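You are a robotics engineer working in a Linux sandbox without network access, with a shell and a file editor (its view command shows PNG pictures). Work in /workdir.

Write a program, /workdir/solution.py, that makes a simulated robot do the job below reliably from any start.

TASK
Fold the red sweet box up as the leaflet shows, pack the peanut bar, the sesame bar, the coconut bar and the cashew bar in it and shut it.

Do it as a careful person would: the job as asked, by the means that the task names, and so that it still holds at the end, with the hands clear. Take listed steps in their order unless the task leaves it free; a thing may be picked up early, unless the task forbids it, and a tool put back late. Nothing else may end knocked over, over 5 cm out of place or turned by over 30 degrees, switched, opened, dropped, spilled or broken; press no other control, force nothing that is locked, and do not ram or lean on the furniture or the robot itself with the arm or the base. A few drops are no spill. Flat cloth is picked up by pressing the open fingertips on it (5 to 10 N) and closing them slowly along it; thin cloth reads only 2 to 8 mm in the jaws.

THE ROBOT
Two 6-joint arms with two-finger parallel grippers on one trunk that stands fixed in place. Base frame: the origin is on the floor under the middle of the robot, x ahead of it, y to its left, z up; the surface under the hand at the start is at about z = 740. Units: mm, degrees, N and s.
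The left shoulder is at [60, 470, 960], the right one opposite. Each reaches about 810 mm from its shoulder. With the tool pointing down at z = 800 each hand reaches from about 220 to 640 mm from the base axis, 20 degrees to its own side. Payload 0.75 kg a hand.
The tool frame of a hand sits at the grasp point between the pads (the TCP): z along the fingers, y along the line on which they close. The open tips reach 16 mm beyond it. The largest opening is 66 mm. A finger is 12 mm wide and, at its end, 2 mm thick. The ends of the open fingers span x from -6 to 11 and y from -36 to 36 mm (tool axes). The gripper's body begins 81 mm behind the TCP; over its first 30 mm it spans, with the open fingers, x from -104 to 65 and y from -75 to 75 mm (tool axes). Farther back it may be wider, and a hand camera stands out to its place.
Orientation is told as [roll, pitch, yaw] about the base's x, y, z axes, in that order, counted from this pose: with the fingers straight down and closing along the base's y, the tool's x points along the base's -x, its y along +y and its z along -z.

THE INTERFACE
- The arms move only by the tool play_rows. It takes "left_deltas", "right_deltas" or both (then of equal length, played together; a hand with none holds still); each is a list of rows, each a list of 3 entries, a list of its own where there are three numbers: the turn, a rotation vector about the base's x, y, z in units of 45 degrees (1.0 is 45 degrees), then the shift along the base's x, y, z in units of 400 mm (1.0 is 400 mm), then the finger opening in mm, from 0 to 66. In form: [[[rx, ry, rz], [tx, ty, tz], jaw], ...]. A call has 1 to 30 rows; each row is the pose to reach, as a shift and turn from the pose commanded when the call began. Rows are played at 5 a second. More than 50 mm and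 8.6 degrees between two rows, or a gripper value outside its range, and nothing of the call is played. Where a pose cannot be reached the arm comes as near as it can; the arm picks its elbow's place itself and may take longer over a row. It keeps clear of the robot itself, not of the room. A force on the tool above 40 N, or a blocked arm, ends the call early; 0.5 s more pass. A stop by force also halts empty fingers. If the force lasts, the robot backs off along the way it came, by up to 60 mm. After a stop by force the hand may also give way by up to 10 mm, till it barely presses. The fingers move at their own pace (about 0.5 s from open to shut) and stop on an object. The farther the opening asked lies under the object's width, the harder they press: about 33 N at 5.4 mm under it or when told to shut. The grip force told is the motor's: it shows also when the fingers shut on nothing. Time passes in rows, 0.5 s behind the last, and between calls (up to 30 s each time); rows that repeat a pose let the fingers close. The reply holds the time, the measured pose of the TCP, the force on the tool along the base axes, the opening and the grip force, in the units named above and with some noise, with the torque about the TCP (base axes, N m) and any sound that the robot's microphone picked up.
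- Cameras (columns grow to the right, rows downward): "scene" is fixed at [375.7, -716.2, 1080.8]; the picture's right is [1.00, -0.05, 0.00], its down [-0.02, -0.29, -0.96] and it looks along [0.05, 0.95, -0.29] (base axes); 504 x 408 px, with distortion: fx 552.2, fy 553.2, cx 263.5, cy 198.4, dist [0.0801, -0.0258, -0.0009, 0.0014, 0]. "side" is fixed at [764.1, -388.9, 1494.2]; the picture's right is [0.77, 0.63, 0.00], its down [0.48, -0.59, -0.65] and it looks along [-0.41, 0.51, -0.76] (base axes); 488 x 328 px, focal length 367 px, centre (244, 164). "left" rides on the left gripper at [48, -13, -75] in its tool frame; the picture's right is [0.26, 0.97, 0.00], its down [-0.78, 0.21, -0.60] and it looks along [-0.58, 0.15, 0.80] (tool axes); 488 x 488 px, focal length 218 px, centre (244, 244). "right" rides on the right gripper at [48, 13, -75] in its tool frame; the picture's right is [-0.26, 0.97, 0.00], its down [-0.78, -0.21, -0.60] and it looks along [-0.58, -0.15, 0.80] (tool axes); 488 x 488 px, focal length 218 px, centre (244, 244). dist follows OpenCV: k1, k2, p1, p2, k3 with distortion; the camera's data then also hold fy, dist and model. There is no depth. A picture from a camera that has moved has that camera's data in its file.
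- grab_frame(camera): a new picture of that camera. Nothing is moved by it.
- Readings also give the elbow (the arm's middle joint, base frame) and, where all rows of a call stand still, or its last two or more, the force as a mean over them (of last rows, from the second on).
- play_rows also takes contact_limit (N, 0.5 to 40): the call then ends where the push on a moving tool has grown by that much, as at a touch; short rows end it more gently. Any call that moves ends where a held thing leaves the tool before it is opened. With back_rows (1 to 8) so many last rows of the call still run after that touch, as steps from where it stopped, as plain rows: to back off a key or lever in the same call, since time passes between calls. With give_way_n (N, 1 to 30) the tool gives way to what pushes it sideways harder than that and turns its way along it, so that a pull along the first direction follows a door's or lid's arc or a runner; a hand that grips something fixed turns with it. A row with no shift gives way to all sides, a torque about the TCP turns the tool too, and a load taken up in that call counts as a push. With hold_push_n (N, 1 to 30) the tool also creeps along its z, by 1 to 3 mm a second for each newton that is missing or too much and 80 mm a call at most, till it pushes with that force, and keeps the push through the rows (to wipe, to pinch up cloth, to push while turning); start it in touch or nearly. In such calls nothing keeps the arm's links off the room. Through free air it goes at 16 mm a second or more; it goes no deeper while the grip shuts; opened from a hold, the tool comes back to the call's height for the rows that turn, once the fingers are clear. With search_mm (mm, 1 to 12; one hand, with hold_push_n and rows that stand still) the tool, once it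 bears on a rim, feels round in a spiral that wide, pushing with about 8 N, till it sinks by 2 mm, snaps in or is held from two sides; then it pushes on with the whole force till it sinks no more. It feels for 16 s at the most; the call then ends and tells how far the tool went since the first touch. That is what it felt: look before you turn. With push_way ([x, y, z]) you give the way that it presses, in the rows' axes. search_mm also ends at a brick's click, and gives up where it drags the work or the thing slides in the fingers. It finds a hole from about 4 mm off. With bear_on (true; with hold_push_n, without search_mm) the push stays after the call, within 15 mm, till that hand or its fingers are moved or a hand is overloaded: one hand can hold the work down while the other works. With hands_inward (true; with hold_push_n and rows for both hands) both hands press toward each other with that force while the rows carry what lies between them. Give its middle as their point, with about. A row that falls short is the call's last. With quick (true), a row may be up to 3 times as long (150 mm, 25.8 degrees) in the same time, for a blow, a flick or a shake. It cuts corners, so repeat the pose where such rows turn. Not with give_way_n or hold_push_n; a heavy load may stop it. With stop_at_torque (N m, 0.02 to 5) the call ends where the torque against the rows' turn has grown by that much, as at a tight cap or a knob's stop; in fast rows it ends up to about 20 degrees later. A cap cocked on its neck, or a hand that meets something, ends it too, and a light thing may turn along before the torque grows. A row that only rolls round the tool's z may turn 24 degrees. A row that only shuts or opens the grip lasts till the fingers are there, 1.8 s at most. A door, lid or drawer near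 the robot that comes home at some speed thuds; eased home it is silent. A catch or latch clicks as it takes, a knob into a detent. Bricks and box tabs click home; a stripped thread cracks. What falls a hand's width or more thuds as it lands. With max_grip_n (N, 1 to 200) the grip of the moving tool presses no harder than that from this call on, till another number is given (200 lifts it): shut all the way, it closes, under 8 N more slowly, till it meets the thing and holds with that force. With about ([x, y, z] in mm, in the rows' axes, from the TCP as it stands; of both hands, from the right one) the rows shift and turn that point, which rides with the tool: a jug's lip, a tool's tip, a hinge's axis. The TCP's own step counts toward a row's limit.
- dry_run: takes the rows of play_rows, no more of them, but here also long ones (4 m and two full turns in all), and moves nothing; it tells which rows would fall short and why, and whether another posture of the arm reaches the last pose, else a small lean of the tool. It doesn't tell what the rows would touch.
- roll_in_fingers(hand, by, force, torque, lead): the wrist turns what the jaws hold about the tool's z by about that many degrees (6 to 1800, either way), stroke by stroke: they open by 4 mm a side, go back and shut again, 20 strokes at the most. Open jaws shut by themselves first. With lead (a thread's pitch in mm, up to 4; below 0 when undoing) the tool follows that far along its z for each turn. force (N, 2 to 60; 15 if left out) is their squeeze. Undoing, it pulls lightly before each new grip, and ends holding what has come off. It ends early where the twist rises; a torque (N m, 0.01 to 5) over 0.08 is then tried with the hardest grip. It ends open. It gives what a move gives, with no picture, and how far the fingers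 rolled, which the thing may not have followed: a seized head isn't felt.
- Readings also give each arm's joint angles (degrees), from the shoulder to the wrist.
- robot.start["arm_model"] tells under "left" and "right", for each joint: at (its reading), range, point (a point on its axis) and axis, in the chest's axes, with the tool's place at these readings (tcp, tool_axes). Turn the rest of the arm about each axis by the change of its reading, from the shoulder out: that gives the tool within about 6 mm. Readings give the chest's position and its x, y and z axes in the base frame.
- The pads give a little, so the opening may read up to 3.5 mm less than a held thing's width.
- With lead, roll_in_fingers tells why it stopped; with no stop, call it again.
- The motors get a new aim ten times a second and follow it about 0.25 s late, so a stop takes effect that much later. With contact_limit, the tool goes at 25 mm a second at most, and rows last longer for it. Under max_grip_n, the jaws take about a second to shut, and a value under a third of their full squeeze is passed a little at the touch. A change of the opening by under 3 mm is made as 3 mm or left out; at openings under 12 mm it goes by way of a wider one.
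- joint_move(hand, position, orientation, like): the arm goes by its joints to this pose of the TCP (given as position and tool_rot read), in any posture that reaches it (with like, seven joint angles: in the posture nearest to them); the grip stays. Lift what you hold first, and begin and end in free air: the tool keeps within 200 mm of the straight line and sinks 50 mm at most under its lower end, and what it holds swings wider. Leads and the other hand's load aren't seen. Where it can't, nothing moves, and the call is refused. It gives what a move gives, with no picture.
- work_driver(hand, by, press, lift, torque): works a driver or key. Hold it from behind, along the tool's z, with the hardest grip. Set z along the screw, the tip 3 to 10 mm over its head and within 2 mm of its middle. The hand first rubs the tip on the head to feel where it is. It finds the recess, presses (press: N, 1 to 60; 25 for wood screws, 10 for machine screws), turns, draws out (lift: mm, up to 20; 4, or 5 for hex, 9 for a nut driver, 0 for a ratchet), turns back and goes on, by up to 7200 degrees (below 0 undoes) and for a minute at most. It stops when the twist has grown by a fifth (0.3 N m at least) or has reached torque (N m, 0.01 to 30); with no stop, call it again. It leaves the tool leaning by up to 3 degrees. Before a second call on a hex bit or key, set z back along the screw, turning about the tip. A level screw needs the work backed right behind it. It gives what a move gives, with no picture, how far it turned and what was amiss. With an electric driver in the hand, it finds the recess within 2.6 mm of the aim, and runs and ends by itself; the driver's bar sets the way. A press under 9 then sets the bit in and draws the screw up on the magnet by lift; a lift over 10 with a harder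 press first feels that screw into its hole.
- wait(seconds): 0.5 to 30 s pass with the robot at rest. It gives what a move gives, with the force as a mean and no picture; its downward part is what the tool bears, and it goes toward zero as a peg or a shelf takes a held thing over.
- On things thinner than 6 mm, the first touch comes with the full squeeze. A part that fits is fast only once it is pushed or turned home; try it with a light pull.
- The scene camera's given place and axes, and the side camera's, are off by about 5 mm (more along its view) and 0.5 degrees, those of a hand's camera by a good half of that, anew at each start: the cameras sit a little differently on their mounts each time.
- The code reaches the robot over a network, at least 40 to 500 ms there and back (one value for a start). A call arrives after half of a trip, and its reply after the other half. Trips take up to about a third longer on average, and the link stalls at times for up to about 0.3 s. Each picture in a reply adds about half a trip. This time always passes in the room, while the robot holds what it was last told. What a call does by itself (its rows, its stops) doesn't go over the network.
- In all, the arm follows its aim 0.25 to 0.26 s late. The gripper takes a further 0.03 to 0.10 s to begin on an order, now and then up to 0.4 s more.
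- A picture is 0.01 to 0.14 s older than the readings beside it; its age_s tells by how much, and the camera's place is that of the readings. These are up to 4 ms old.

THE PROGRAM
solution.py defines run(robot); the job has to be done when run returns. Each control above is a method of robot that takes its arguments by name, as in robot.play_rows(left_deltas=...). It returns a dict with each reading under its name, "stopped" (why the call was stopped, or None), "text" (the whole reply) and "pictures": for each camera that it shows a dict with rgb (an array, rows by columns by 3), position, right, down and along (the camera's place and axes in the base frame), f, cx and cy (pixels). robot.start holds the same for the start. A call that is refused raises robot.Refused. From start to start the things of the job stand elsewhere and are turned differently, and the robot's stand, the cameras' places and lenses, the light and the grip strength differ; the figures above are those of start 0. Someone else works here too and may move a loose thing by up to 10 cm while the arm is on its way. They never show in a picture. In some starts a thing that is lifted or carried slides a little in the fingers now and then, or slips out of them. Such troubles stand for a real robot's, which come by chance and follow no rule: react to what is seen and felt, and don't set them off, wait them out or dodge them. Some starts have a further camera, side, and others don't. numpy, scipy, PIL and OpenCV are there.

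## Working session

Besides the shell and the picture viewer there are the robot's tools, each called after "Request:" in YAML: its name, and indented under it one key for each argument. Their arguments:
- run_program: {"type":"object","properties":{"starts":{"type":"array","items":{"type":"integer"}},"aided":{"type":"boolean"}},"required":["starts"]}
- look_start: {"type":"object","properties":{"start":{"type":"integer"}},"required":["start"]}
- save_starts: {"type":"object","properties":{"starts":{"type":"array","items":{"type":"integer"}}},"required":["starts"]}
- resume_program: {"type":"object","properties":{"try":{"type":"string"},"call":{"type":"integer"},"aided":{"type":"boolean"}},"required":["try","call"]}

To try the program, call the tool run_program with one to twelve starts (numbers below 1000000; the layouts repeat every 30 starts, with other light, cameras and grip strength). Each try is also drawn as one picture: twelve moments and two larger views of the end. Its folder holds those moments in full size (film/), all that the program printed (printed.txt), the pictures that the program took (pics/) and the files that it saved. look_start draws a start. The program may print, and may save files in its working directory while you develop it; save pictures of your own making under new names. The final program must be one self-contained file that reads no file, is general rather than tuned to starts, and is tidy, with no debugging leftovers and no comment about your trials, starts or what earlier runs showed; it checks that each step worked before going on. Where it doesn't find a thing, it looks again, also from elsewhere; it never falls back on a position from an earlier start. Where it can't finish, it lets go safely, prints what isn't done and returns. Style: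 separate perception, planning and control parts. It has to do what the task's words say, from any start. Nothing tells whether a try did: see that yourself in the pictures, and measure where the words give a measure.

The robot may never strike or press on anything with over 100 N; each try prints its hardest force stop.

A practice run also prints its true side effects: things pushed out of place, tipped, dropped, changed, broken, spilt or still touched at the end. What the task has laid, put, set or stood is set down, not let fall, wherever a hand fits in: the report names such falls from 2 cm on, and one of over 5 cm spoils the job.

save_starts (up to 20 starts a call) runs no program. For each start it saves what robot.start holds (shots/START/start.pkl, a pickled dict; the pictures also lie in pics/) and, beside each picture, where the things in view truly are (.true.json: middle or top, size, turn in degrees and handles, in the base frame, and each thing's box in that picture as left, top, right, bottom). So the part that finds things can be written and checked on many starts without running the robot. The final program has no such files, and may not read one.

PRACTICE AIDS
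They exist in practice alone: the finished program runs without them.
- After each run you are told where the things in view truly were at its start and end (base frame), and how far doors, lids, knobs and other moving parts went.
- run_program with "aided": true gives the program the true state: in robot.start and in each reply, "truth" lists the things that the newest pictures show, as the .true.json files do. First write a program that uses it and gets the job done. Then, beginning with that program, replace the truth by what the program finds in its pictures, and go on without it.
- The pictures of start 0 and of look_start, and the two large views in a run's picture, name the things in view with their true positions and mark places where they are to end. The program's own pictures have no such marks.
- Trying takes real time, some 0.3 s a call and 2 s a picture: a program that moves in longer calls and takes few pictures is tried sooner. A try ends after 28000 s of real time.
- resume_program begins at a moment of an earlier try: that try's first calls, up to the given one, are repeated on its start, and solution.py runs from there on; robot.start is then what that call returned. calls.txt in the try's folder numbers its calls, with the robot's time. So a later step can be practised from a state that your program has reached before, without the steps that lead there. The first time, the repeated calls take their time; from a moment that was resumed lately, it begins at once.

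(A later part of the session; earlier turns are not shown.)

```bash
cd /workdir; sed -n 1,200p runs/047_start6/out.txt | cut -c1-170 | grep -v follow | head -34; for s in 4 8 9 10 17 23 24; do echo "--- $s"; grep -E "PRINT|bearings|errors" runs/047_start$s/out.txt | cut -c1-130 | sort | uniq -c | sort -rn | head -4; done
```

```text
mirrored True
23 survey {'pean': (360, -398, 740, 101), 'sesa': (236, -363, 740, 89), 'coco': (304, 165, 740, 54), 'cash': (418, 110, 740, 47)}
23 bearings  box(345,-89,28)/(346,-89,28) cash!3mm,-0deg,tilt7
  errors [-0.  -0.1  0.  -0.2  1.1 -3.1] [ 0.5 -0.2  0.8 -1.3 -1.   1.8]
=== 1 break_edges  n=23 t=38 cpu=7
23 >> park coconut bar
46 look m706  box(345,-89,28)/(346,-89,28) cash!2mm,0deg,tilt7
46 >> park cashew bar
63 look m695  box(345,-88,28)/(346,-89,28) coco?
63 >> drag [338. -42.   0.]
81 look m799  box(341,-61,20)/(342,-61,20)
81 >> drag [338. -42.   0.]
98 look m808  box(346,-57,18)/(346,-57,18)
98 >> drag [338. -42.   0.]
117 look m814  box(348,-55,17)/(348,-55,17)
117 >> drag [338. -42.   0.]
134 look m810  box(349,-52,15)/(349,-53,15)
134 >> drag [338. -42.   0.]
151 look m819  box(350,-51,14)/(350,-51,14)
151 >> drag [338. -42.   0.]
168 look m810  box(349,-49,13)/(350,-50,13)
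168 >> drag [338. -42.   0.]
185 look m813  box(347,-47,12)/(349,-48,11)
185 >> drag [338. -42.   0.]
202 look m811  box(347,-47,11)/(349,-49,11)
202 >> drag [338. -42.   0.]
219 look m800  box(346,-47,9)/(348,-49,10)
219 >> drag [338. -42.   0.]
236 look m806  box(346,-46,8)/(348,-48,8)
236 >> drag [338. -42.   0.]
253 look m806  box(345,-45,7)/(348,-47,7)
253 >> drag [338. -42.   0.]
271 look m805  box(344,-45,7)/(348,-47,7)
PRINT Giving up, because the box cannot be brought to a place where it can be folded. Not done: fold the box, pack the four bars, shut the lid.
--- 4
      1 PRINT Giving up, because the box cannot be brought to a place where it can be folded. Not done: fold the box, pack the four bars, 
      1 23 bearings  box(358,-35,-39)/(355,-31,-38) cash!7mm,-1deg,tilt0
      1   errors [ 0.6  0.1 -0.1 -0.7 -1.8 -1.5] [ 0.5 -0.2 -0.4 -3.   0.9  0.8]
--- 8
      1 PRINT Giving up, because the box cannot be brought to a place where it can be folded. Not done: fold the box, pack the four bars, 
      1 23 bearings  box(414,-89,67)/(413,-86,67)
      1   errors [-0.5  0.  -0.4  1.9  0.5  2.7] [ 1.   0.1 -0.3 -2.9 -0.   2.5]
--- 9
      1 PRINT Giving up, because the box cannot be brought to a place where it can be folded. Not done: fold the box, pack the four bars, 
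      1 23 bearings  box(365,-147,37)/(366,-148,37)
      1   errors [-1.4  0.1 -0.2  3.1  2.5  3.3] [-0.2 -0.2  0.4  1.5 -1.3 -0.4]
--- 10
      1 PRINT Giving up, because the box cannot be brought to a place where it can be folded. Not done: fold the box, pack the four bars, 
      1 23 bearings  box(442,-60,113)/(439,-52,114) pean!12mm,-1deg,tilt0 sesa!11mm,-1deg,tilt0 cash!9mm,-0deg,tilt0
      1   errors [-0.   0.2 -0.6  3.4 -2.5  1. ] [-0.8 -0.   0.3 -0.1  0.9 -0.3]
--- 17
      1 PRINT Giving up, because the box cannot be brought to a place where it can be folded. Not done: fold the box, pack the four bars, 
      1 23 bearings  box(404,-86,24)/(400,-85,24) pean!6mm,-1deg,tilt3
      1   errors [ 0.  -0.3  0.1  1.  -2.7  0.6] [-1.9 -0.   0.1  4.5 -0.3  1.3]
--- 23
      1 PRINT Giving up, because the box cannot be brought to a place where it can be folded. Not done: fold the box, pack the four bars, 
      1 23 bearings  box(305,-3,32)/(305,-6,31) cash!5mm,0deg,tilt3
      1   errors [-0.9 -0.1  0.5  1.7  1.2 -2.9] [-1.6 -0.1 -0.1  6.6 -0.6  0.8]
--- 24
      1 PRINT Giving up, because the box cannot be brought to a place where it can be folded. Not done: fold the box, pack the four bars, 
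      1 23 bearings  box(310,-132,34)/(308,-132,34) pean!3mm,-1deg,tilt5 cash!2mm,-0deg,tilt2
      1   errors [ 0.1  0.3 -0.1 -0.4 -0.8  2.8] [-0.7  0.3  0.2  2.2 -1.1 -0.7]
```

```bash
cd /workdir && ls && wc -l src/* && ls runs | tail -20
```

```text
__pycache__
build.sh
dev
fk.sh
mont.py
o.sh
pics
runs
shots
solution.py
src
start0
tmp
    80 src/00_head.py
   244 src/10_models.py
   522 src/20_perception.py
   308 src/30_control.py
   268 src/40_planning.py
   179 src/50_skills.py
   351 src/60_folds.py
   215 src/70_job.py
  2167 total
039_start2
040_start2
041_start2
042_start2
043_start2
044_start2
045_start2
046_start2
047_start0
047_start1
047_start10
047_start17
047_start21
047_start23
047_start24
047_start27
047_start4
047_start6
047_start8
047_start9
```

```bash
cd /workdir && cat src/00_head* src/10_models*
```

```text
"""Fold the red sweet box as the leaflet shows, pack the four bars in it and shut it.

Parts: models (box, hand, arm), perception, control, planning, the job.
Units: mm, degrees, N.  Box axes: u towards the lid, v to the left, w up.
"""
import cv2
import numpy as np
from scipy.ndimage import map_coordinates
from scipy.optimize import minimize
from scipy.spatial import cKDTree
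from scipy.spatial.transform import Rotation

HANDS = ("left", "right")
SIGN = {"left": 1, "right": -1}
OTHER = {"left": "right", "right": "left"}
TABLE = 740.0
UP = np.array([0.0, 0.0, 1.0])
DOWNWARD = np.diag([-1.0, 1.0, -1.0])
FLIP = np.array([1.0, -1.0, 1.0])
DEG = np.pi / 180


class Trouble(Exception):
    """An action did not go as planned."""


def vec(*values):
    return np.array(values, float)


def unit(v):
    return np.asarray(v, float) / np.linalg.norm(v)


def turn(rotvec):
    """Rotation matrix of a rotation vector given in degrees."""
    return cv2.Rodrigues(np.asarray(rotvec, float) * DEG)[0]


def turn_of(R):
    """Rotation vector, in degrees, of a rotation matrix."""
    return Rotation.from_matrix(R).as_rotvec(degrees=True)


def attitude(roll, pitch, yaw):
    return turn((0, 0, yaw)) @ turn((0, pitch, 0)) @ turn((roll, 0, 0)) @ DOWNWARD


def leaning(tilt, toward, yaw=0.0):
    """Axes of a hand that points down at this yaw and then leans its wrist towards a compass angle."""
    return turn(tilt * vec(-sind(toward), cosd(toward), 0)) @ attitude(0, 0, yaw)


def squared_up(M):
    u, _, v = np.linalg.svd(np.asarray(M, float))
    return u @ v


def skew(v):
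    return np.array([[0, -v[2], v[1]], [v[2], 0, -v[0]], [-v[1], v[0], 0]])


def wrap(angle, period=360.0):
    return (angle + period / 2) % period - period / 2


def lattice(xs, ys, z):
    """Points over all pairs of these x and y, as an array of rows by columns by 3."""
    x, y = np.meshgrid(xs, ys)
    return np.stack([x, y, np.full(x.shape, float(z))], -1)


def cosd(a):
    return np.cos(a * DEG)


def sind(a):
    return np.sin(a * DEG)


# ======================================================================== models

CARD = 3.0


def blank_panels():
    """name -> (parent, point on the crease, crease axis, outline), all as the blank lies flat."""
    def strip(u0, u1, v0, v1=None):
        return [(u0, -v0), (u1, -(v1 or v0)), (u1, v1 or v0), (u0, v0)]

    panels = {
        "base": (None, (0, 0), (1, 0), strip(-62.6, 62.6, 101.5)),
        "front": ("base", (-62.6, 0), (0, 1), strip(-103.7, -62.6, 101.5)),
        "top": ("front", (-103.7, 0), (0, 1), strip(-110.4, -103.7, 98.8)),
        "inner": ("top", (-110.4, 0), (0, 1), strip(-148.5, -110.4, 96, 98.8)),
        "back": ("base", (62.6, 0), (0, -1), strip(62.6, 103.4, 101.5)),
        "lid": ("back", (103.4, 0), (0, -1), strip(103.4, 218.9, 97.1)),
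        "flap": ("lid", (218.9, 0), (0, -1), strip(218.9, 251.2, 93, 81)),
    }
    for hand, s in SIGN.items():
        def mirrored(*points):
            return [(u, s * v) for u, v in points][::s]

        panels[hand + " side"] = ("base", (0, s * 101.5), (s, 0), mirrored(
            (-59.2, 101.5), (59.2, 101.5), (59.2, 142.7), (-59.2, 142.7)))
        panels[hand + " front ear"] = (hand + " side", (-59.2, 0), (0, 1), mirrored(
            (-112.4, 104), (-59.2, 104), (-59.2, 141.2), (-92, 141.2), (-112.4, 131)))
        panels[hand + " back ear"] = (hand + " side", (59.2, 0), (0, -1), mirrored(
            (59.2, 104), (107.6, 104), (107.6, 131), (88, 141.2), (59.2, 141.2)))
        panels[hand + " wing"] = ("lid", (0, s * 97.1), (s, 0), mirrored(
            (109.5, 97.1), (211, 97.1), (199, 130.2), (147, 130.2), (132, 123.5), (119, 112.5)))
    return panels


PANELS = blank_panels()
INDEX = {name: i for i, name in enumerate(PANELS)}
OUTLINES = [np.array(panel[3], float) for panel in PANELS.values()]


def carried_by():
    """[i, j] tells whether folding crease j moves panel i."""
    table = np.zeros((len(PANELS), len(PANELS)), bool)
    for name, i in INDEX.items():
        while name != "base":
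            table[i, INDEX[name]] = True
            name = PANELS[name][0]
    return table


def rim_samples(step=4.0):
    """Rows of (panel, u, v, du, dv) along all outlines."""
    rows = []
    for i, outline in enumerate(OUTLINES):
        for a, b in zip(outline, np.roll(outline, -1, 0)):
            n = max(1, int(np.linalg.norm(b - a) / step))
            rows += [(i, *(a + (b - a) * (k + 0.5) / n), *unit(b - a)) for k in range(n)]
    return np.array(rows)


def half_spaces(outline):
    edge = np.roll(outline, -1, 0) - outline
    sides = np.c_[edge[:, 1], -edge[:, 0], np.zeros(len(edge))] / np.linalg.norm(edge, axis=1)[:, None]
    return np.vstack([sides, UP, -UP]), np.r_[(sides[:, :2] * outline).sum(1), CARD, 0]


CARRIED_BY = carried_by()
RIM = rim_samples()
RIM_PANEL = RIM[:, 0].astype(int)
SOLIDS = [half_spaces(outline) for outline in OUTLINES]
CUT = np.array([sum((normals[:-2] @ vec(u + dv, v - du, 0) < offsets[:-2]).all() for normals, offsets in SOLIDS) == 0
                for _, u, v, du, dv in RIM])


class Box:
    """The box in one state: x, y, z, two tilts and yaw of its base, then the crease angles."""

    def __init__(self, state):
        self.state = np.array(state, float)
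        self.p = self.state[:3]
        self.yaw = self.state[5]
        self.R = turn((*self.state[3:5], 0)) @ turn((0, 0, self.yaw))
        axes, origins, pivots, hinges = [], [], [], []
        for i, (parent, crease, axis, _) in enumerate(PANELS.values()):
            R, t = (axes[INDEX[parent]], origins[INDEX[parent]]) if parent else (self.R, self.p)
            crease, axis = vec(*crease, CARD / 2), vec(*axis, 0)
            fold = turn(axis * (self.state[5 + i] if parent else 0))
            pivots.append(R @ crease + t)
            hinges.append(R @ axis)
            axes.append(R @ fold)
            origins.append(t + R @ (crease - fold @ crease))
        self.axes, self.origins = np.array(axes), np.array(origins)
        self.pivots, self.hinges = np.array(pivots), np.array(hinges)

    def __getitem__(self, name):
        """A crease's angle; "curl" is that from the front wall to the inner wall, 180 when it is doubled."""
        return self["top"] + self["inner"] if name == "curl" else self.state[5 + INDEX[name]]

    def folded(self, angles):
        state = self.state.copy()
        for name, angle in angles.items():
            state[5 + INDEX[name]] = angle
        return Box(state)

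    def moved(self, x, y, yaw):
        return Box(np.r_[x, y, self.state[2:5], yaw, self.state[6:]])

    def at(self, u, v, w=0.0, panel="base"):
        """Where a point given on the flat blank is now; w is 0 on the outer face."""
        return self.axes[INDEX[panel]] @ vec(u, v, w) + self.origins[INDEX[panel]]

    def local(self, points):
        return (points - self.p) @ self.R

    def rim(self, w=CARD / 2):
        """Points along the outlines of all panels."""
        flat = np.c_[RIM[:, 1:3], np.full(len(RIM), w)]
        return np.einsum("nij,nj->ni", self.axes[RIM_PANEL], flat) + self.origins[RIM_PANEL]

    def off(self, other):
        """How far any point of this box lies from the same point of the other."""
        return np.linalg.norm(self.rim() - other.rim(), axis=1).max()

    def distances(self, points):
        """For each panel, roughly how near the nearest of these points comes to it."""
        return vec(*[((points - t) @ R @ normals.T - offsets).max(1).min()
                     for R, t, (normals, offsets) in zip(self.axes, self.origins, SOLIDS)])

    def first_hit(self, eye, rays):
        """For rays eye + t * ray: the panel met first (or -1) and its t."""
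        nearest, panel = np.full(len(rays), np.inf), np.full(len(rays), -1)
        for i, (normals, offsets) in enumerate(SOLIDS):
            slope = rays @ self.axes[i] @ normals.T
            slope[np.abs(slope) < 1e-9] = 1e-9
            t = (offsets - normals @ ((eye - self.origins[i]) @ self.axes[i])) / slope
            enter, leave = np.where(slope < 0, t, -np.inf).max(1), np.where(slope > 0, t, np.inf).min(1)
            hit = (enter < leave) & (enter > 0) & (enter < nearest)
            nearest[hit], panel[hit] = enter[hit], i
        return panel, nearest


FLAT = Box(np.r_[0, 0, TABLE, np.zeros(2 + len(PANELS))])
BLANK_AREA = sum(cv2.contourArea(np.float32(outline)) for outline in OUTLINES)

TIP_X, TIP_Z = 2.8, 15.6
TIP = vec(TIP_X, 0, TIP_Z)


def shell(*sections, step=9.0):
    """Points on a solid given by its cross-sections (z, x from, x to, y from, y to)."""
    def spaced(a, b, length):
        return np.linspace(a, b, 2 + int(length / step))

    points = []
    for a, b in zip(sections, sections[1:]):
        for z, x0, x1, y0, y1 in spaced(a, b, abs(b[0] - a[0])):
            points += [(x, y, z) for x in spaced(x0, x1, x1 - x0) for y in spaced(y0, y1, y1 - y0)
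                       if x in (x0, x1) or y in (y0, y1) or z in (sections[0][0], sections[-1][0])]
    return np.array(points)


FINGER = shell((TIP_Z, -2.3, 7.9, 0, 2.4), (-25, -21, 19, 3.3, 19), (-48, -31, 28, 5, 25), (-81, -24, 20, 6, 27), step=5)
BLOCKS = [shell((z0, *section), (z1, *section), step=12) for z0, z1, *section in (
    (-77, -105, -33, 22, -75, 75), (-72, -97, 22, 65, -28, 28), (-98, -140, -105, -38, -25, 25),
    (-105, -225, -40, 28, -36, 36))]
GRIPPER = np.vstack(BLOCKS)
BALL = np.array([unit(p) for p in shell((-1, -1, 1, -1, 1), (1, -1, 1, -1, 1), step=0.6)])
STAND_FRONT, STAND_TOP, LEAFLET_FOOT = 178.0, 833.0, 598.0

HUES = {"peanut bar": (25, 13), "sesame bar": (271, 25), "coconut bar": (130, 22), "cashew bar": (219, 22)}
BAR, LABEL = vec(82, 34, 17), vec(60, 28)
BAR_SHELL = shell(*((z, -BAR[0] / 2, BAR[0] / 2, -BAR[1] / 2, BAR[1] / 2) for z in (0, BAR[2])), step=6)


class Bar:
    """A bar lying flat: the middle of its underside, and the direction of its length."""

    def __init__(self, x, y, z, yaw):
        self.p, self.yaw, self.R = vec(x, y, z), yaw, turn((0, 0, yaw))

    def outline(self):
        return BAR_SHELL @ self.R.T + self.p

    def off(self, other):
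        return np.linalg.norm(self.p - other.p) + BAR[0] / 2 * abs(sind(self.yaw - other.yaw))


def hand_parts(jaw):
    """Points over the two fingers and the blocks of a hand with this opening, in its tool frame."""
    finger = FINGER + vec(0, jaw / 2, 0)
    return [finger, finger * vec(1, -1, 1), *BLOCKS]


def camera_mount(hand):
    """Nominal place and axes (right, down, along as columns) of a hand's camera in its tool frame."""
    s = SIGN[hand]
    axes = [[s * 0.2555, 0.9668, 0], [-0.7755, s * 0.205, -0.597], [-0.5773, s * 0.1523, 0.8022]]
    return vec(48.2, -s * 13.1, -74.4), squared_up(np.transpose(axes))


class Chain:
    """Kinematics of one arm by its readings, from the robot's own description."""

    def __init__(self, model, chest, chest_axes):
        used = [0, 1, 3, 4, 5, 6]
        R = squared_up(np.transpose(chest_axes))
        self.at = np.array(model["at"])[used]
        self.limits = np.array(model["range"])[used].T
        self.points = np.array(model["point"])[used] @ R.T + chest
        self.axes = np.array([unit(R @ model["axis"][j]) for j in used])
        self.tcp = R @ model["tcp"] + chest
        self.tool = R @ squared_up(np.transpose(model["tool_axes"]))

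    def frames(self, q):
        R, t, points, axes = np.eye(3), np.zeros(3), [], []
        for angle, point, axis in zip(q - self.at, self.points, self.axes):
            points.append(R @ point + t)
            axes.append(R @ axis)
            step = turn(axis * angle)
            t = t + R @ (point - step @ point)
            R = R @ step
        return R @ self.tcp + t, R @ self.tool, np.array(points), np.array(axes)

    def pose(self, q):
        return self.frames(q)[:2]

    def jacobian(self, q, point=None):
        """mm and degrees of a point riding on the tool, for each degree of each joint."""
        p, _, points, axes = self.frames(q)
        return np.vstack([np.cross(axes, (p if point is None else point) - points).T * DEG, axes.T])

    def solve(self, p, R, q):
        """Joint angles near q for this pose, and by how much they miss it."""
        weight = vec(1, 1, 1, 3, 3, 3)
        for _ in range(40):
            p1, R1, points, axes = self.frames(q)
            miss = np.r_[p - p1, cv2.Rodrigues(R @ R1.T)[0].ravel() / DEG] * weight
            if np.abs(miss).max() < 0.02:
                break
            J = np.vstack([np.cross(axes, p1 - points).T * DEG, axes.T]) * weight[:, None]
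            step = np.linalg.solve(J.T @ J + 0.003 * np.eye(6), J.T @ miss)
            q = np.clip(q + step * min(1, 18 / np.abs(step).max()), *self.limits)
        return q, np.linalg.norm(miss)
```

```bash
cd /workdir && cat src/20_perception.py
```

```text
# ==================================================================== perception

class View:
    """One picture with its camera.  eye and R are moved to their best estimates by World."""

    def __init__(self, name, picture):
        self.name, self.rgb = name, picture["rgb"]
        self.eye = self.told_eye = np.array(picture["position"], float)
        self.R = self.told_R = squared_up(np.transpose([picture[k] for k in ("right", "down", "along")]))
        self.focal = vec(picture["f"], picture.get("fy") or picture["f"])
        self.centre = vec(picture["cx"], picture["cy"]) - 0.5
        self.dist = picture.get("dist")
        self.pixel = np.linalg.norm(self.eye - vec(370, 0, TABLE)) / self.focal[0]
        self.q = self.gap = None
        self.image = cv2.GaussianBlur(self.rgb.astype(np.float32), (0, 0), 0.7)
        r, g, b = cv2.split(self.image)
        self.size = vec(r.shape[1], r.shape[0])
        self.light = np.maximum(r, np.maximum(g, b))
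        self.redness = r - np.maximum(g, b)
        self.red = ((self.redness > 0.22 * r + 4) & (g - b < 0.5 * self.redness)).astype(np.float32)
        self.dark = 0.27 * np.percentile(self.light, 85)
        self.clear = np.float32(self.light > self.dark)
        self.evidence = np.where(self.red > 0, 1, -self.clear)
        around = cv2.morphologyEx(np.maximum(self.redness, 0), cv2.MORPH_CLOSE, np.ones((9, 9), np.uint8))
        self.groove = np.clip((around - self.redness) / (around + 10), 0, 1) * (around > 15)

    def silhouette(self, parts):
        """A mask of the convex solids that these clouds of points span."""
        mask = np.zeros(self.red.shape, np.uint8)
        for points in parts:
            pixels = self.project(points[(points - self.eye) @ self.R[:, 2] > 15])
            if len(pixels):
                cv2.fillConvexPoly(mask, cv2.convexHull(np.int32(pixels * 4)), 1, shift=2)
        return mask

    def cover(self, parts):
        """Take no evidence against anything from where these parts of the robot lie in the picture."""
        self.clear[cv2.dilate(self.silhouette(parts), np.ones((5, 5), np.uint8)) > 0] = 0
        self.evidence = np.where(self.red > 0, 1, -self.clear)

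    def project(self, points):
        X = (points - self.eye) @ self.R
        depth = np.maximum(X[..., 2], 1e-3)
        x, y = X[..., 0] / depth, X[..., 1] / depth
        if self.dist is not None:
            k1, k2, p1, p2, k3 = self.dist
            r2 = np.minimum(x * x + y * y, 1)
            k = 1 + r2 * (k1 + r2 * (k2 + r2 * k3))
            x, y = x * k + 2 * p1 * x * y + p2 * (r2 + 2 * x * x), y * k + p1 * (r2 + 2 * y * y) + 2 * p2 * x * y
        return np.stack([x, y], -1) * self.focal + self.centre

    def rays(self, pixels):
        x = (np.asarray(pixels, float) - self.centre) / self.focal
        if self.dist is not None and x.size:
            x = cv2.undistortPoints(x.reshape(-1, 1, 2), np.eye(3), vec(*self.dist)).reshape(x.shape)
        return np.concatenate([x, np.ones(x.shape[:-1] + (1,))], -1) @ self.R.T

    def shows(self, points, pixels, border=3):
        ahead = (points - self.eye) @ self.R[:, 2] > 25
        return ahead & (pixels > border).all(-1) & (pixels < self.size - 1 - border).all(-1)

    def read(self, image, points):
        """Values of an image where these points lie in it, and 0 for points out of the picture."""
        pixels = self.project(points)
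        return sample(image, pixels) * self.shows(points, pixels)

    def colours(self):
        """Hue, saturation and brightness, all relative to the grey of the table."""
        points = lattice(np.arange(220, 600, 12), np.arange(-420, 420, 12), TABLE).reshape(-1, 3)
        rgb = np.transpose([self.read(channel, points) for channel in cv2.split(self.image)])
        grey = rgb[(rgb.max(1) > 1.3 * self.dark) & (rgb.min(1) > 0.7 * rgb.max(1))]
        grey = np.median(grey, 0) if len(grey) > 5 else np.full(3, self.dark / 0.27)
        return cv2.split(cv2.cvtColor(np.float32(self.image / grey), cv2.COLOR_RGB2HSV))

    def slope(self, points, normals):
        """Pixels along each picture normal for a shift of each point by 1 mm along x, y, z."""
        X, n = (points - self.eye) @ self.R, normals * self.focal
        return np.c_[n / X[:, 2:], -(n * X[:, :2]).sum(1) / X[:, 2] ** 2] @ self.R.T


def sample(image, pixels):
    return map_coordinates(image, [pixels[..., 1], pixels[..., 0]], order=1, mode="nearest")


def across(view, points, tangents, inward):
    """Pixels of edge points, their picture normals pointing away from inward, and pixels per mm."""
    pixels = view.project(points)
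    along = view.project(points + tangents) - pixels
    scale = np.linalg.norm(along, axis=1) + 1e-9
    normals = np.c_[along[:, 1], -along[:, 0]] / scale[:, None]
    normals *= -np.sign(((view.project(inward) - pixels) * normals).sum(1))[:, None]
    return pixels, normals, scale


def steepest_fall(profiles, allowed, steps, least):
    """Where each profile (at half-pixel steps) falls most, and whether it falls enough."""
    fall, steps = profiles[:, 4:-8] - profiles[:, 8:-4], steps[6:-6]
    score = np.where(allowed, fall, 0) * (1 - 0.3 * (steps / steps[-1]) ** 2)
    rows, j = np.arange(len(score)), score.argmax(1)
    found = (score[rows, j] > least) & (j > 0) & (j < len(steps) - 1)
    j = np.clip(j, 1, len(steps) - 2)
    a, b, c = fall[rows, j - 1], fall[rows, j], fall[rows, j + 1]
    return steps[j] + 0.25 * np.clip((a - c) / np.minimum(a - 2 * b + c, -1e-6), -2, 2), found


def search_lines(pixels, normals, reach):
    steps = np.arange(-reach - 3, reach + 3.01, 0.5)
    return steps, pixels[:, None] + normals[:, None] * steps[None, :, None]


def in_sight(box, view, points):
    """Which of these points on the box the picture shows, unhidden by the box itself."""
    sight = points - view.eye
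    unhidden = box.first_hit(view.eye, sight)[1] > 1 - 1.5 / np.linalg.norm(sight, axis=1)
    return unhidden & view.shows(points, view.project(points))


def rim_axes(box):
    """For each rim point: along the rim, into the inner face, and out of the panel."""
    axes = box.axes[RIM_PANEL]
    tangent, face = np.einsum("nij,nj->ni", axes[:, :, :2], RIM[:, 3:5]), axes[:, :, 2]
    return tangent, face, np.cross(tangent, face)


def outline_edges(box, view, reach):
    """Match the outline of the box against the red in the picture.

    Returns the panels, points, picture normals, matched pixels and weights of the matches.
    """
    outer, (tangent, face, outward) = box.rim(0), rim_axes(box)
    inner_seen = (((view.eye - outer) * face).sum(1) > CARD / 2)[:, None]
    near, far = outer + face * CARD * inner_seen, outer + face * CARD * ~inner_seen
    rim_seen = ((view.eye - outer) * outward).sum(1) > 0
    rim_lit = (rim_seen & (outward[:, 2] > np.where(inner_seen, face, -face)[:, 2] - 0.3))[:, None]
    points = np.where(rim_lit, far, near)
    pixels, normals, scale = across(view, points, tangent, np.where(rim_lit, near, points - outward))
    dark_rim = np.where(rim_seen, np.abs(((view.project(far) - pixels) * normals).sum(1)), 0)[:, None]
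    i = np.nonzero(in_sight(box, view, points) & (scale > 0.12))[0]
    for beyond in (1.0, 3.0):
        i = i[box.first_hit(view.eye, view.rays(pixels[i] + normals[i] * (dark_rim[i] + beyond)))[0] < 0]
    steps, lines = search_lines(pixels[i], normals[i], reach)
    red = sample(view.red, lines)
    behind = sample(view.clear, lines[:, 12:] + (normals[i] * dark_rim[i])[:, None])
    allowed = (red[:, :-12] > 0.5) & (red[:, 12:] < 0.5) & (behind > 0.5)
    shift, found = steepest_fall(sample(view.redness, lines), allowed, steps, 6)
    i, shift = i[found], shift[found]
    return RIM_PANEL[i], points[i], normals[i], pixels[i] + normals[i] * shift[:, None], np.minimum(1, scale[i] * 4 / 3)


def cut_rims(box, view):
    """The rim points where the picture should show the card's cut, which is not red, with red on both sides."""
    points, (tangent, face, outward) = box.rim(), rim_axes(box)
    sight = view.eye - points
    distance = np.linalg.norm(sight, axis=1)
    width = CARD * (sight * outward).sum(1) / distance ** 2 * view.focal[0]
    pixels, normals, scale = across(view, points, tangent, points + face)
    i = np.nonzero(CUT & (width > 0.8) & (width < 8) & (scale > 0.2) & (points[:, 2] > TABLE + 6))[0]
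    i = i[in_sight(box, view, points[i])]
    for side in (-1, 1):
        i = i[box.first_hit(view.eye, view.rays(pixels[i] + side * normals[i] * (width[i, None] / 2 + 2)))[0] >= 0]
    return RIM_PANEL[i], points[i], normals[i], pixels[i], np.minimum(1, scale[i])


def rim_edges(box, view, reach):
    """Match cut rims that lie before other panels against the grooves in the red; returns as outline_edges does."""
    panel, points, normals, pixels, weight = cut_rims(box, view)
    steps, lines = search_lines(pixels, normals, reach)
    groove = sample(view.groove, lines)
    peak = (groove * (1 - 0.5 * (steps / steps[-1]) ** 2)).argmax(1)
    depth = groove[np.arange(len(peak)), peak]
    share = np.maximum(groove - 0.5 * depth[:, None], 0) * (np.abs(steps - steps[peak, None]) < 4)
    shift = share @ steps / (share.sum(1) + 1e-9)
    i = (depth > 0.25) & (np.abs(shift) < reach)
    return panel[i], points[i], normals[i], pixels[i] + normals[i] * shift[i, None], 0.5 * weight[i]


def finger_edges(view, p, R, reach):
    """Match the ends of the open fingers against the dark shapes in their own camera's picture."""
    s, points, tangents, inward = SIGN[view.name], [], [], []
    for side, near_x, far_x in ((-s, 13.7, -3.2), (s, 12.9, -5.9)):
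        corners = [vec(x, side * view.gap / 2, z) for x, z in ((near_x, 0), (7.9, TIP_Z), (-2.3, TIP_Z), (far_x, 0))]
        for a, b in zip(corners, corners[1:]):
            for t in np.linspace(0.2, 0.8, 7):
                points.append(a + (b - a) * t)
                tangents.append(unit(b - a))
                inward.append(vec(TIP_X, a[1], 5))
    points = np.array(points) @ R.T + p
    pixels, normals, _ = across(view, points, np.array(tangents) @ R.T, np.array(inward) @ R.T + p)
    steps, lines = search_lines(pixels, normals, reach)
    light = sample(view.light, lines)
    allowed = (light[:, :-12] < 1.3 * view.dark) & (light[:, 12:] > 1.7 * light[:, :-12])
    shift, found = steepest_fall(-light, allowed, steps, 12)
    return points[found], normals[found], (pixels + normals * shift[:, None])[found]


def find_blank(views):
    """The flat blank, by matching its shape to the red on the table: the best fit and the best one end for end.

    The list is empty if no blank is seen.
    """
    cell, half, fits = 5.0, 60, []
    table = lattice(np.arange(-100, 900, cell), np.arange(-700, 700, cell), TABLE + CARD)
    votes = np.float32(sum(view.read(view.evidence, table) * (0.3 if view.name in HANDS else 1) for view in views))
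    for yaw in range(-180, 180, 3):
        shape = np.zeros((2 * half + 1, 2 * half + 1), np.uint8)
        for outline in OUTLINES:
            corners = outline @ turn((0, 0, yaw))[:2, :2].T / cell + half
            cv2.fillConvexPoly(shape, np.int32(corners * 16), 1, shift=4)
        pattern = 2.0 * shape - cv2.dilate(shape, np.ones((7, 7), np.uint8))
        pattern[cv2.erode(shape, np.ones((9, 9), np.uint8)) > 0] = 0.3
        score = cv2.filter2D(votes, -1, np.float32(pattern), borderType=cv2.BORDER_CONSTANT)
        k = np.unravel_index(score.argmax(), score.shape)
        fits.append((score[k], *table[k][:2], yaw))
    best = max(fits)
    blanks = [FLAT.moved(*fit[1:]) for fit in (best, max(fit for fit in fits if cosd(fit[3] - best[3]) < 0))]
    return blanks if agreement(blanks[0], views) > 0.25 * BLANK_AREA else []


def agreement(box, views, rims=False):
    """The area of red, in square mm, that a box in this state explains, less the area where red is missing."""
    total, panels = 0.0, np.split(box.rim(), np.flatnonzero(np.diff(RIM_PANEL)) + 1)
    for view in views:
        mask = view.silhouette(panels)
        total += cv2.mean(view.evidence, mask)[0] * cv2.countNonZero(mask) * view.pixel ** 2
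        if rims and view.name in HANDS:
            total += 50 * (sample(view.groove, cut_rims(box, view)[3]) - 0.15).sum()
    return total


def search_place(box, views):
    """Shift and turn the box, in ever smaller steps, for as long as it agrees better with the pictures."""
    best = agreement(box, views)
    for step in (32, 16, 8, 4):
        for _ in range(8):
            trials = [box.moved(*box.state[[0, 1, 5]] + step * way) for axis in np.diag([1, 1, 0.4]) for way in (axis, -axis)]
            scores = [agreement(trial, views) for trial in trials]
            if max(scores) < best + 40 * step:
                break
            box, best = trials[np.argmax(scores)], max(scores)
    return box


def displaced(box, views):
    """The box at another place, if the views clearly show it there; else None."""
    found = search_place(box, views)
    return found if found.off(box) > 12 and agreement(found, views) > agreement(box, views) + 2000 else None


def search_angles(box, views, names):
    """Try each of these creases all through its range, also against the next one, and keep what agrees best."""
    guess, slots = box.state, [5 + INDEX[name] for name in names]
    axis = dict(zip(names, np.eye(len(guess))[slots]))
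    ways = list(axis.values()) + [axis[a] - axis[b] for a in names for b in names
                                  if CARRIED_BY[INDEX[b], INDEX[a]] and a != b]

    def worth(state):
        return agreement(Box(state), views, rims=True) - 100 * np.log1p(((state - guess) / 10) ** 2).sum()

    state = guess
    for steps in (np.arange(-96, 61, 6), np.arange(-9, 10, 3)):
        for way in ways:
            trials = [s for s in state + steps[:, None] * way if (s[slots] > np.minimum(guess[slots], 0) - 13).all() and (s[slots] < 115).all()]
            state = max(trials, key=worth, default=state)
    return Box(state)


def bar_pattern():
    """Points over a bar's top, with weights that favour colour round the label and none on it."""
    points = lattice(np.arange(-40, 40.1, 2), np.arange(-16, 16.1, 2), BAR[2]).reshape(-1, 3)
    label = np.linalg.norm(np.maximum(np.abs(points[:, :2]) - (LABEL / 2 - 6), 0), axis=1) < 6.5
    return points, np.where(label, -0.5 / label.sum(), 0.5 / (~label).sum())


BAR_TOP, BAR_WEIGHTS = bar_pattern()


def tint(view, name):
    """1 where the picture has the colour of this bar, -1 where it has not, 0 where it is too dark to tell."""
    (hue, saturation, brightness), (wanted, leeway) = view.colours(), HUES[name]
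    chroma = saturation * brightness / (brightness + 0.2)
    coloured = np.clip((chroma - 0.08) / 0.14, 0, 1) * (np.abs(wrap(hue - wanted)) < leeway)
    return cv2.GaussianBlur(np.where((view.clear == 0) & (coloured < 0.5), 0, 2 * coloured - 1), (0, 0), 0.8)


def find_bar(views, name, near=None, least=0.4):
    """The bar of this name as these views show it, or None.  near is where it should be, which is tried first."""
    tints = [tint(view, name) for view in views]

    def matches(bar):
        return vec(*[view.read(image, BAR_TOP @ bar.R.T + bar.p) @ BAR_WEIGHTS for view, image in zip(views, tints)])

    def refine(first):
        sharp = vec(*[min(2, view.focal[0] / np.linalg.norm(view.eye - first.p)) ** 2 for view in views])

        def moved(by):
            return Bar(*first.p + vec(*by[:2], 0), first.yaw + by[2])

        bar = moved(minimize(lambda by: -matches(moved(by)) @ sharp / sharp.max(), np.zeros(3), method="Nelder-Mead",
                             options={"initial_simplex": np.eye(4, 3) * vec(4, 4, 6), "xatol": 0.2, "fatol": 0.002}).x)
        return matches(bar).max(), bar

    def candidate(floor, cell=3.0):
        table = lattice(np.arange(150, 720, cell), np.arange(-650, 650, cell), floor + BAR[2])
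        votes = np.float32(sum(np.maximum(view.read(image, table), 0) for view, image in zip(views, tints)))
        best = (-np.inf,)
        for yaw in range(0, 180, 12):
            pattern = np.zeros((33, 33), np.float32)
            column, row = np.int32(np.round((BAR_TOP @ turn((0, 0, yaw)).T)[:, :2] / cell) + 16).T
            np.add.at(pattern, (row, column), BAR_WEIGHTS)
            score = cv2.filter2D(votes, -1, pattern, borderType=cv2.BORDER_CONSTANT)
            k = np.unravel_index(score.argmax(), score.shape)
            best = max(best, (score[k], *table[k][:2], floor, yaw))
        return Bar(*best[1:])

    found = [refine(near)] if near else []
    for floor in (TABLE, TABLE + CARD + BAR[2]):
        if not found or max(match for match, _ in found) < 0.65:
            found.append(refine(candidate(floor)))
    match, bar = max(found, key=lambda pair: pair[0] + 0.1 * (pair is found[0]))
    return bar if match > least else None


def bare_table(views, points):
    """Which of these points some view shows as bare table: grey, evenly lit and free of edges."""
    bare = np.zeros(points.shape[:-1], bool)
    for view in views:
        _, saturation, brightness = view.colours()
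        rough = cv2.morphologyEx(brightness, cv2.MORPH_GRADIENT, np.ones((5, 5), np.uint8))
        grey = (saturation < 0.14) & (brightness > 0.55) & (brightness < 1.8) & (rough < 0.18 * brightness)
        bare |= view.read(np.float32(grey), points) > 0.9
    return bare


class World:
    """One Gaussian estimate of the arms' reading errors, the cameras' mounts and the box."""

    ARM_SPREAD = [1.2, 0.8, 0.8, 2.8, 1.8, 3.0] + [2.5] * 3 + [0.3] * 3 + [3.0] * 3 + [0.3] * 3
    PART = {"left": slice(0, 18), "right": slice(18, 36), "scene": slice(36, 42), "side": slice(42, 48),
            "box": slice(48, 53 + len(PANELS))}

    def __init__(self, chains):
        self.chains = chains
        fixed = [6.0] * 3 + [0.5] * 3
        spread = self.ARM_SPREAD * 2 + fixed * 2 + [20, 20, 0.1, 0.05, 0.05, 5] + [0.3] * (len(PANELS) - 1)
        self.x = np.zeros(len(spread))
        self.x[self.PART["box"].start + 2] = TABLE
        self.cov = np.diag(np.square(spread))

    @property
    def box(self):
        return Box(self.x[self.PART["box"]])

    def slot(self, name):
        pose = {"x": 0, "y": 1, "z": 2, "roll": 3, "pitch": 4, "yaw": 5}
        return self.PART["box"].start + (pose[name] if name in pose else 5 + INDEX[name])

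    def expect(self, name, value, spread):
        """Forget what was known of one number of the box and take this guess for it."""
        i = self.slot(name)
        self.cov[i, :] = self.cov[:, i] = 0
        self.cov[i, i] = spread ** 2
        self.x[i] = value

    def spread(self, name):
        return np.sqrt(self.cov[self.slot(name), self.slot(name)])

    def tool(self, hand, q):
        """True pose of the TCP at these joint readings."""
        x, shoulder = self.x[self.PART[hand]], self.chains[hand].points[1]
        p, R = self.chains[hand].pose(q + x[:6])
        stand = turn(x[9:12])
        return stand @ (p - shoulder) + shoulder + x[6:9], stand @ R

    def joints(self, hand, p, R, near):
        """Joint readings at which the TCP truly has this pose, and by how much they miss it."""
        x, shoulder = self.x[self.PART[hand]], self.chains[hand].points[1]
        stand = turn(x[9:12]).T
        q, miss = self.chains[hand].solve(stand @ (p - x[6:9] - shoulder) + shoulder, stand @ R, near + x[:6])
        return q - x[:6], miss

    def parts(self, hand, q, gap):
        """Clouds of points that span the fingers, the blocks of the hand, the forearm and the upper arm."""
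        (p, R), joints = self.tool(hand, q), self.chains[hand].frames(q + self.x[self.PART[hand]][:6])[2]
        return [part @ R.T + p for part in hand_parts(gap)] + [
            np.vstack([joints[a] + 45 * BALL, joints[b] + 45 * BALL]) for a, b in ((4, 3), (3, 2), (2, 1))]

    def place(self, view, jitter=np.zeros(6)):
        """Put the view's camera at its best estimate; returns how that depends on the unknowns."""
        part, D = self.PART[view.name], np.zeros((6, len(self.x)))
        x = self.x[part]
        if view.name in HANDS:
            p, R = self.tool(view.name, view.q)
            offset, axes = camera_mount(view.name)
            view.eye, view.R = p + R @ (offset + x[12:15]), R @ turn(x[15:18]) @ axes
            chain, zero = self.chains[view.name], np.zeros((3, 3))
            D[:, part] = np.hstack([chain.jacobian(view.q + x[:6], view.eye), np.block(
                [[np.eye(3), -skew(view.eye - chain.points[1]) * DEG, R, zero], [zero, np.eye(3), zero, R]])])
        else:
            view.eye, view.R = view.told_eye + x[:3], turn(x[3:]) @ view.told_R
            D[:, part] = np.eye(6)
        view.eye, view.R = view.eye + jitter[:3], turn(jitter[3:]) @ view.R
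        return D

    def assume(self, box, names=(), shift=5.0):
        """Take the place of this box, and its angles at these creases, as rough guesses."""
        for name in names:
            self.expect(name, box[name], 7)
        for name, value, spread in zip(("x", "y", "yaw"), box.state[[0, 1, 5]], (shift, shift, 0.4 * shift)):
            self.expect(name, value, spread)

    def calibrate(self, blanks, scene, views):
        """Learn all errors from views of the flat blank, starting from the one of these blanks that fits best."""
        before, results = (self.x, self.cov), []
        for blank in blanks:
            self.x, self.cov = map(np.copy, before)
            self.assume(blank, shift=15)
            self.absorb([scene], (10, 6, 3))
            for hand in HANDS:
                self.align(hand, views)
            results.append((self.absorb(views, (24, 16, 10, 6, 3, 3), fingers=True), self.x, self.cov))
        _, self.x, self.cov = max(results, key=lambda result: result[0])

    def align(self, hand, views):
        """Search coarsely for the errors of a wrist's three readings that lay the box on the red in its views."""
        wrist, box = self.x[self.PART[hand]][3:6], self.box
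        views = [view for view in views if view.name == hand]

        def worth(errors):
            wrist[:] = errors
            for view in views:
                self.place(view)
            return agreement(box, views) - 10 * errors @ errors

        steps, best = np.mgrid[-1:2, -1:2, -1:2].reshape(3, -1).T, np.zeros(3)
        for step in (5, 3, 3, 2, 1):
            best = max(best + step * steps, key=worth)
        worth(best)

    def update(self, views, names):
        """Find the box anew in these views, with any angles at these creases; returns the number of good matches.

        Several first guesses are refined, and the one that explains the pictures best is kept.
        """
        for name in list(PANELS)[1:]:
            self.cov[self.slot(name), self.slot(name)] += float(abs(self.box[name]) > 5)
        boxes = [self.box, search_angles(self.box, views, names)]
        shifted = search_place(boxes[1], views)
        if shifted.off(boxes[1]) > 12:
            boxes += [search_angles(search_place(boxes[0], views), views, names), shifted]
        before, results = (self.x, self.cov), []
        for k, box in enumerate(boxes):
            if all(box.off(other) > 3 for other in boxes[:k]):
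                self.x, self.cov = map(np.copy, before)
                self.assume(box, names)
                matches = self.absorb(views, (14, 8, 5, 3, 3))
                results.append((matches + agreement(self.box, views) / 100 - 6 * k, matches, self.x, self.cov))
        _, matches, self.x, self.cov = max(results, key=lambda result: result[0])
        for view in views:
            self.place(view)
        return matches

    def absorb(self, views, reaches=(8, 5, 3, 3), fingers=False, jitter=1.0):
        """Refine all unknowns by these views; returns the number of good edge matches."""
        n, prior = len(self.x), np.r_[self.x, np.zeros(6 * len(views))]
        stiffness = np.diag(np.r_[np.zeros(n), np.tile(1 / np.square(jitter * vec(.4, .4, .4, .1, .1, .1)), len(views))])
        stiffness[:n, :n] = np.linalg.inv(self.cov)
        state = prior.copy()
        for reach in reaches:
            noise, matches = max(0.7, reach / 5), [None] * len(views)
            for _ in range(4):
                box, normal, pull, good = self.box, stiffness.copy(), stiffness @ (prior - state), 0
                for k, view in enumerate(views):
                    own = slice(n + 6 * k, n + 6 * k + 6)
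                    D = self.place(view, state[own])
                    if matches[k] is None:
                        matches[k] = self._match(box, view, reach, fingers)
                    J, miss, weight = self._linearise(box, view, D, *matches[k], len(state), own)
                    weight = weight / (1 + (miss / noise) ** 2) / (3 * noise ** 2)
                    normal += J.T @ (J * weight[:, None])
                    pull += J.T @ (weight * miss)
                    good += int((np.abs(miss) < 1).sum())
                state += np.linalg.solve(normal, pull)
                self.x = state[:n].copy()
        self.cov = np.linalg.inv(normal)[:n, :n]
        return good

    def _match(self, box, view, reach, fingers):
        panel, points, normals, pixels, weight = map(
            np.concatenate, zip(outline_edges(box, view, reach), rim_edges(box, view, min(reach, 6))))
        flat = np.einsum("ni,nij->nj", points - box.origins[panel], box.axes[panel])
        own = None
        if fingers and view.name in HANDS and view.gap > 60:
            p, R = self._tool_of(view)
            tips, tip_normals, tip_pixels = finger_edges(view, p, R, reach)
            own = (tips - p) @ R, tip_normals, tip_pixels
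        return (panel, flat, normals, pixels, weight), own

    def _tool_of(self, view):
        x, (offset, axes) = self.x[self.PART[view.name]], camera_mount(view.name)
        R = view.R @ (turn(x[15:18]) @ axes).T
        return view.eye - R @ (offset + x[12:15]), R

    def _linearise(self, box, view, D, edges, tips, size, own):
        panel, flat, normals, pixels, weight = edges
        points = np.einsum("nij,nj->ni", box.axes[panel], flat) + box.origins[panel]
        G, J, first = view.slope(points, normals), np.zeros((len(panel), size)), self.PART["box"].start
        J[:, own] = -np.c_[G, np.cross(points - view.eye, G) * DEG]
        J[:, :len(self.x)] = J[:, own] @ D
        J[:, first:first + 6] = np.c_[G, np.cross(points - box.p, G) * DEG]
        swing = (np.cross(box.hinges, points[:, None] - box.pivots) * G[:, None]).sum(2) * DEG
        J[:, first + 6:len(self.x)] = (swing * CARRIED_BY[panel])[:, 1:]
        miss = ((pixels - view.project(points)) * normals).sum(1)
        if tips is not None:
            p, R = self._tool_of(view)
            points, mount = tips[0] @ R.T + p, self.PART[view.name].start + 12
            G, K = view.slope(points, tips[1]), np.zeros((len(points), size))
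            K[:, mount:mount + 6] = -np.c_[G @ R, np.cross(points - view.eye, G) @ R * DEG]
            J, weight = np.vstack([J, K]), np.r_[weight, np.ones(len(K))]
            miss = np.r_[miss, ((tips[2] - view.project(points)) * tips[1]).sum(1)]
        return J, miss, weight
```

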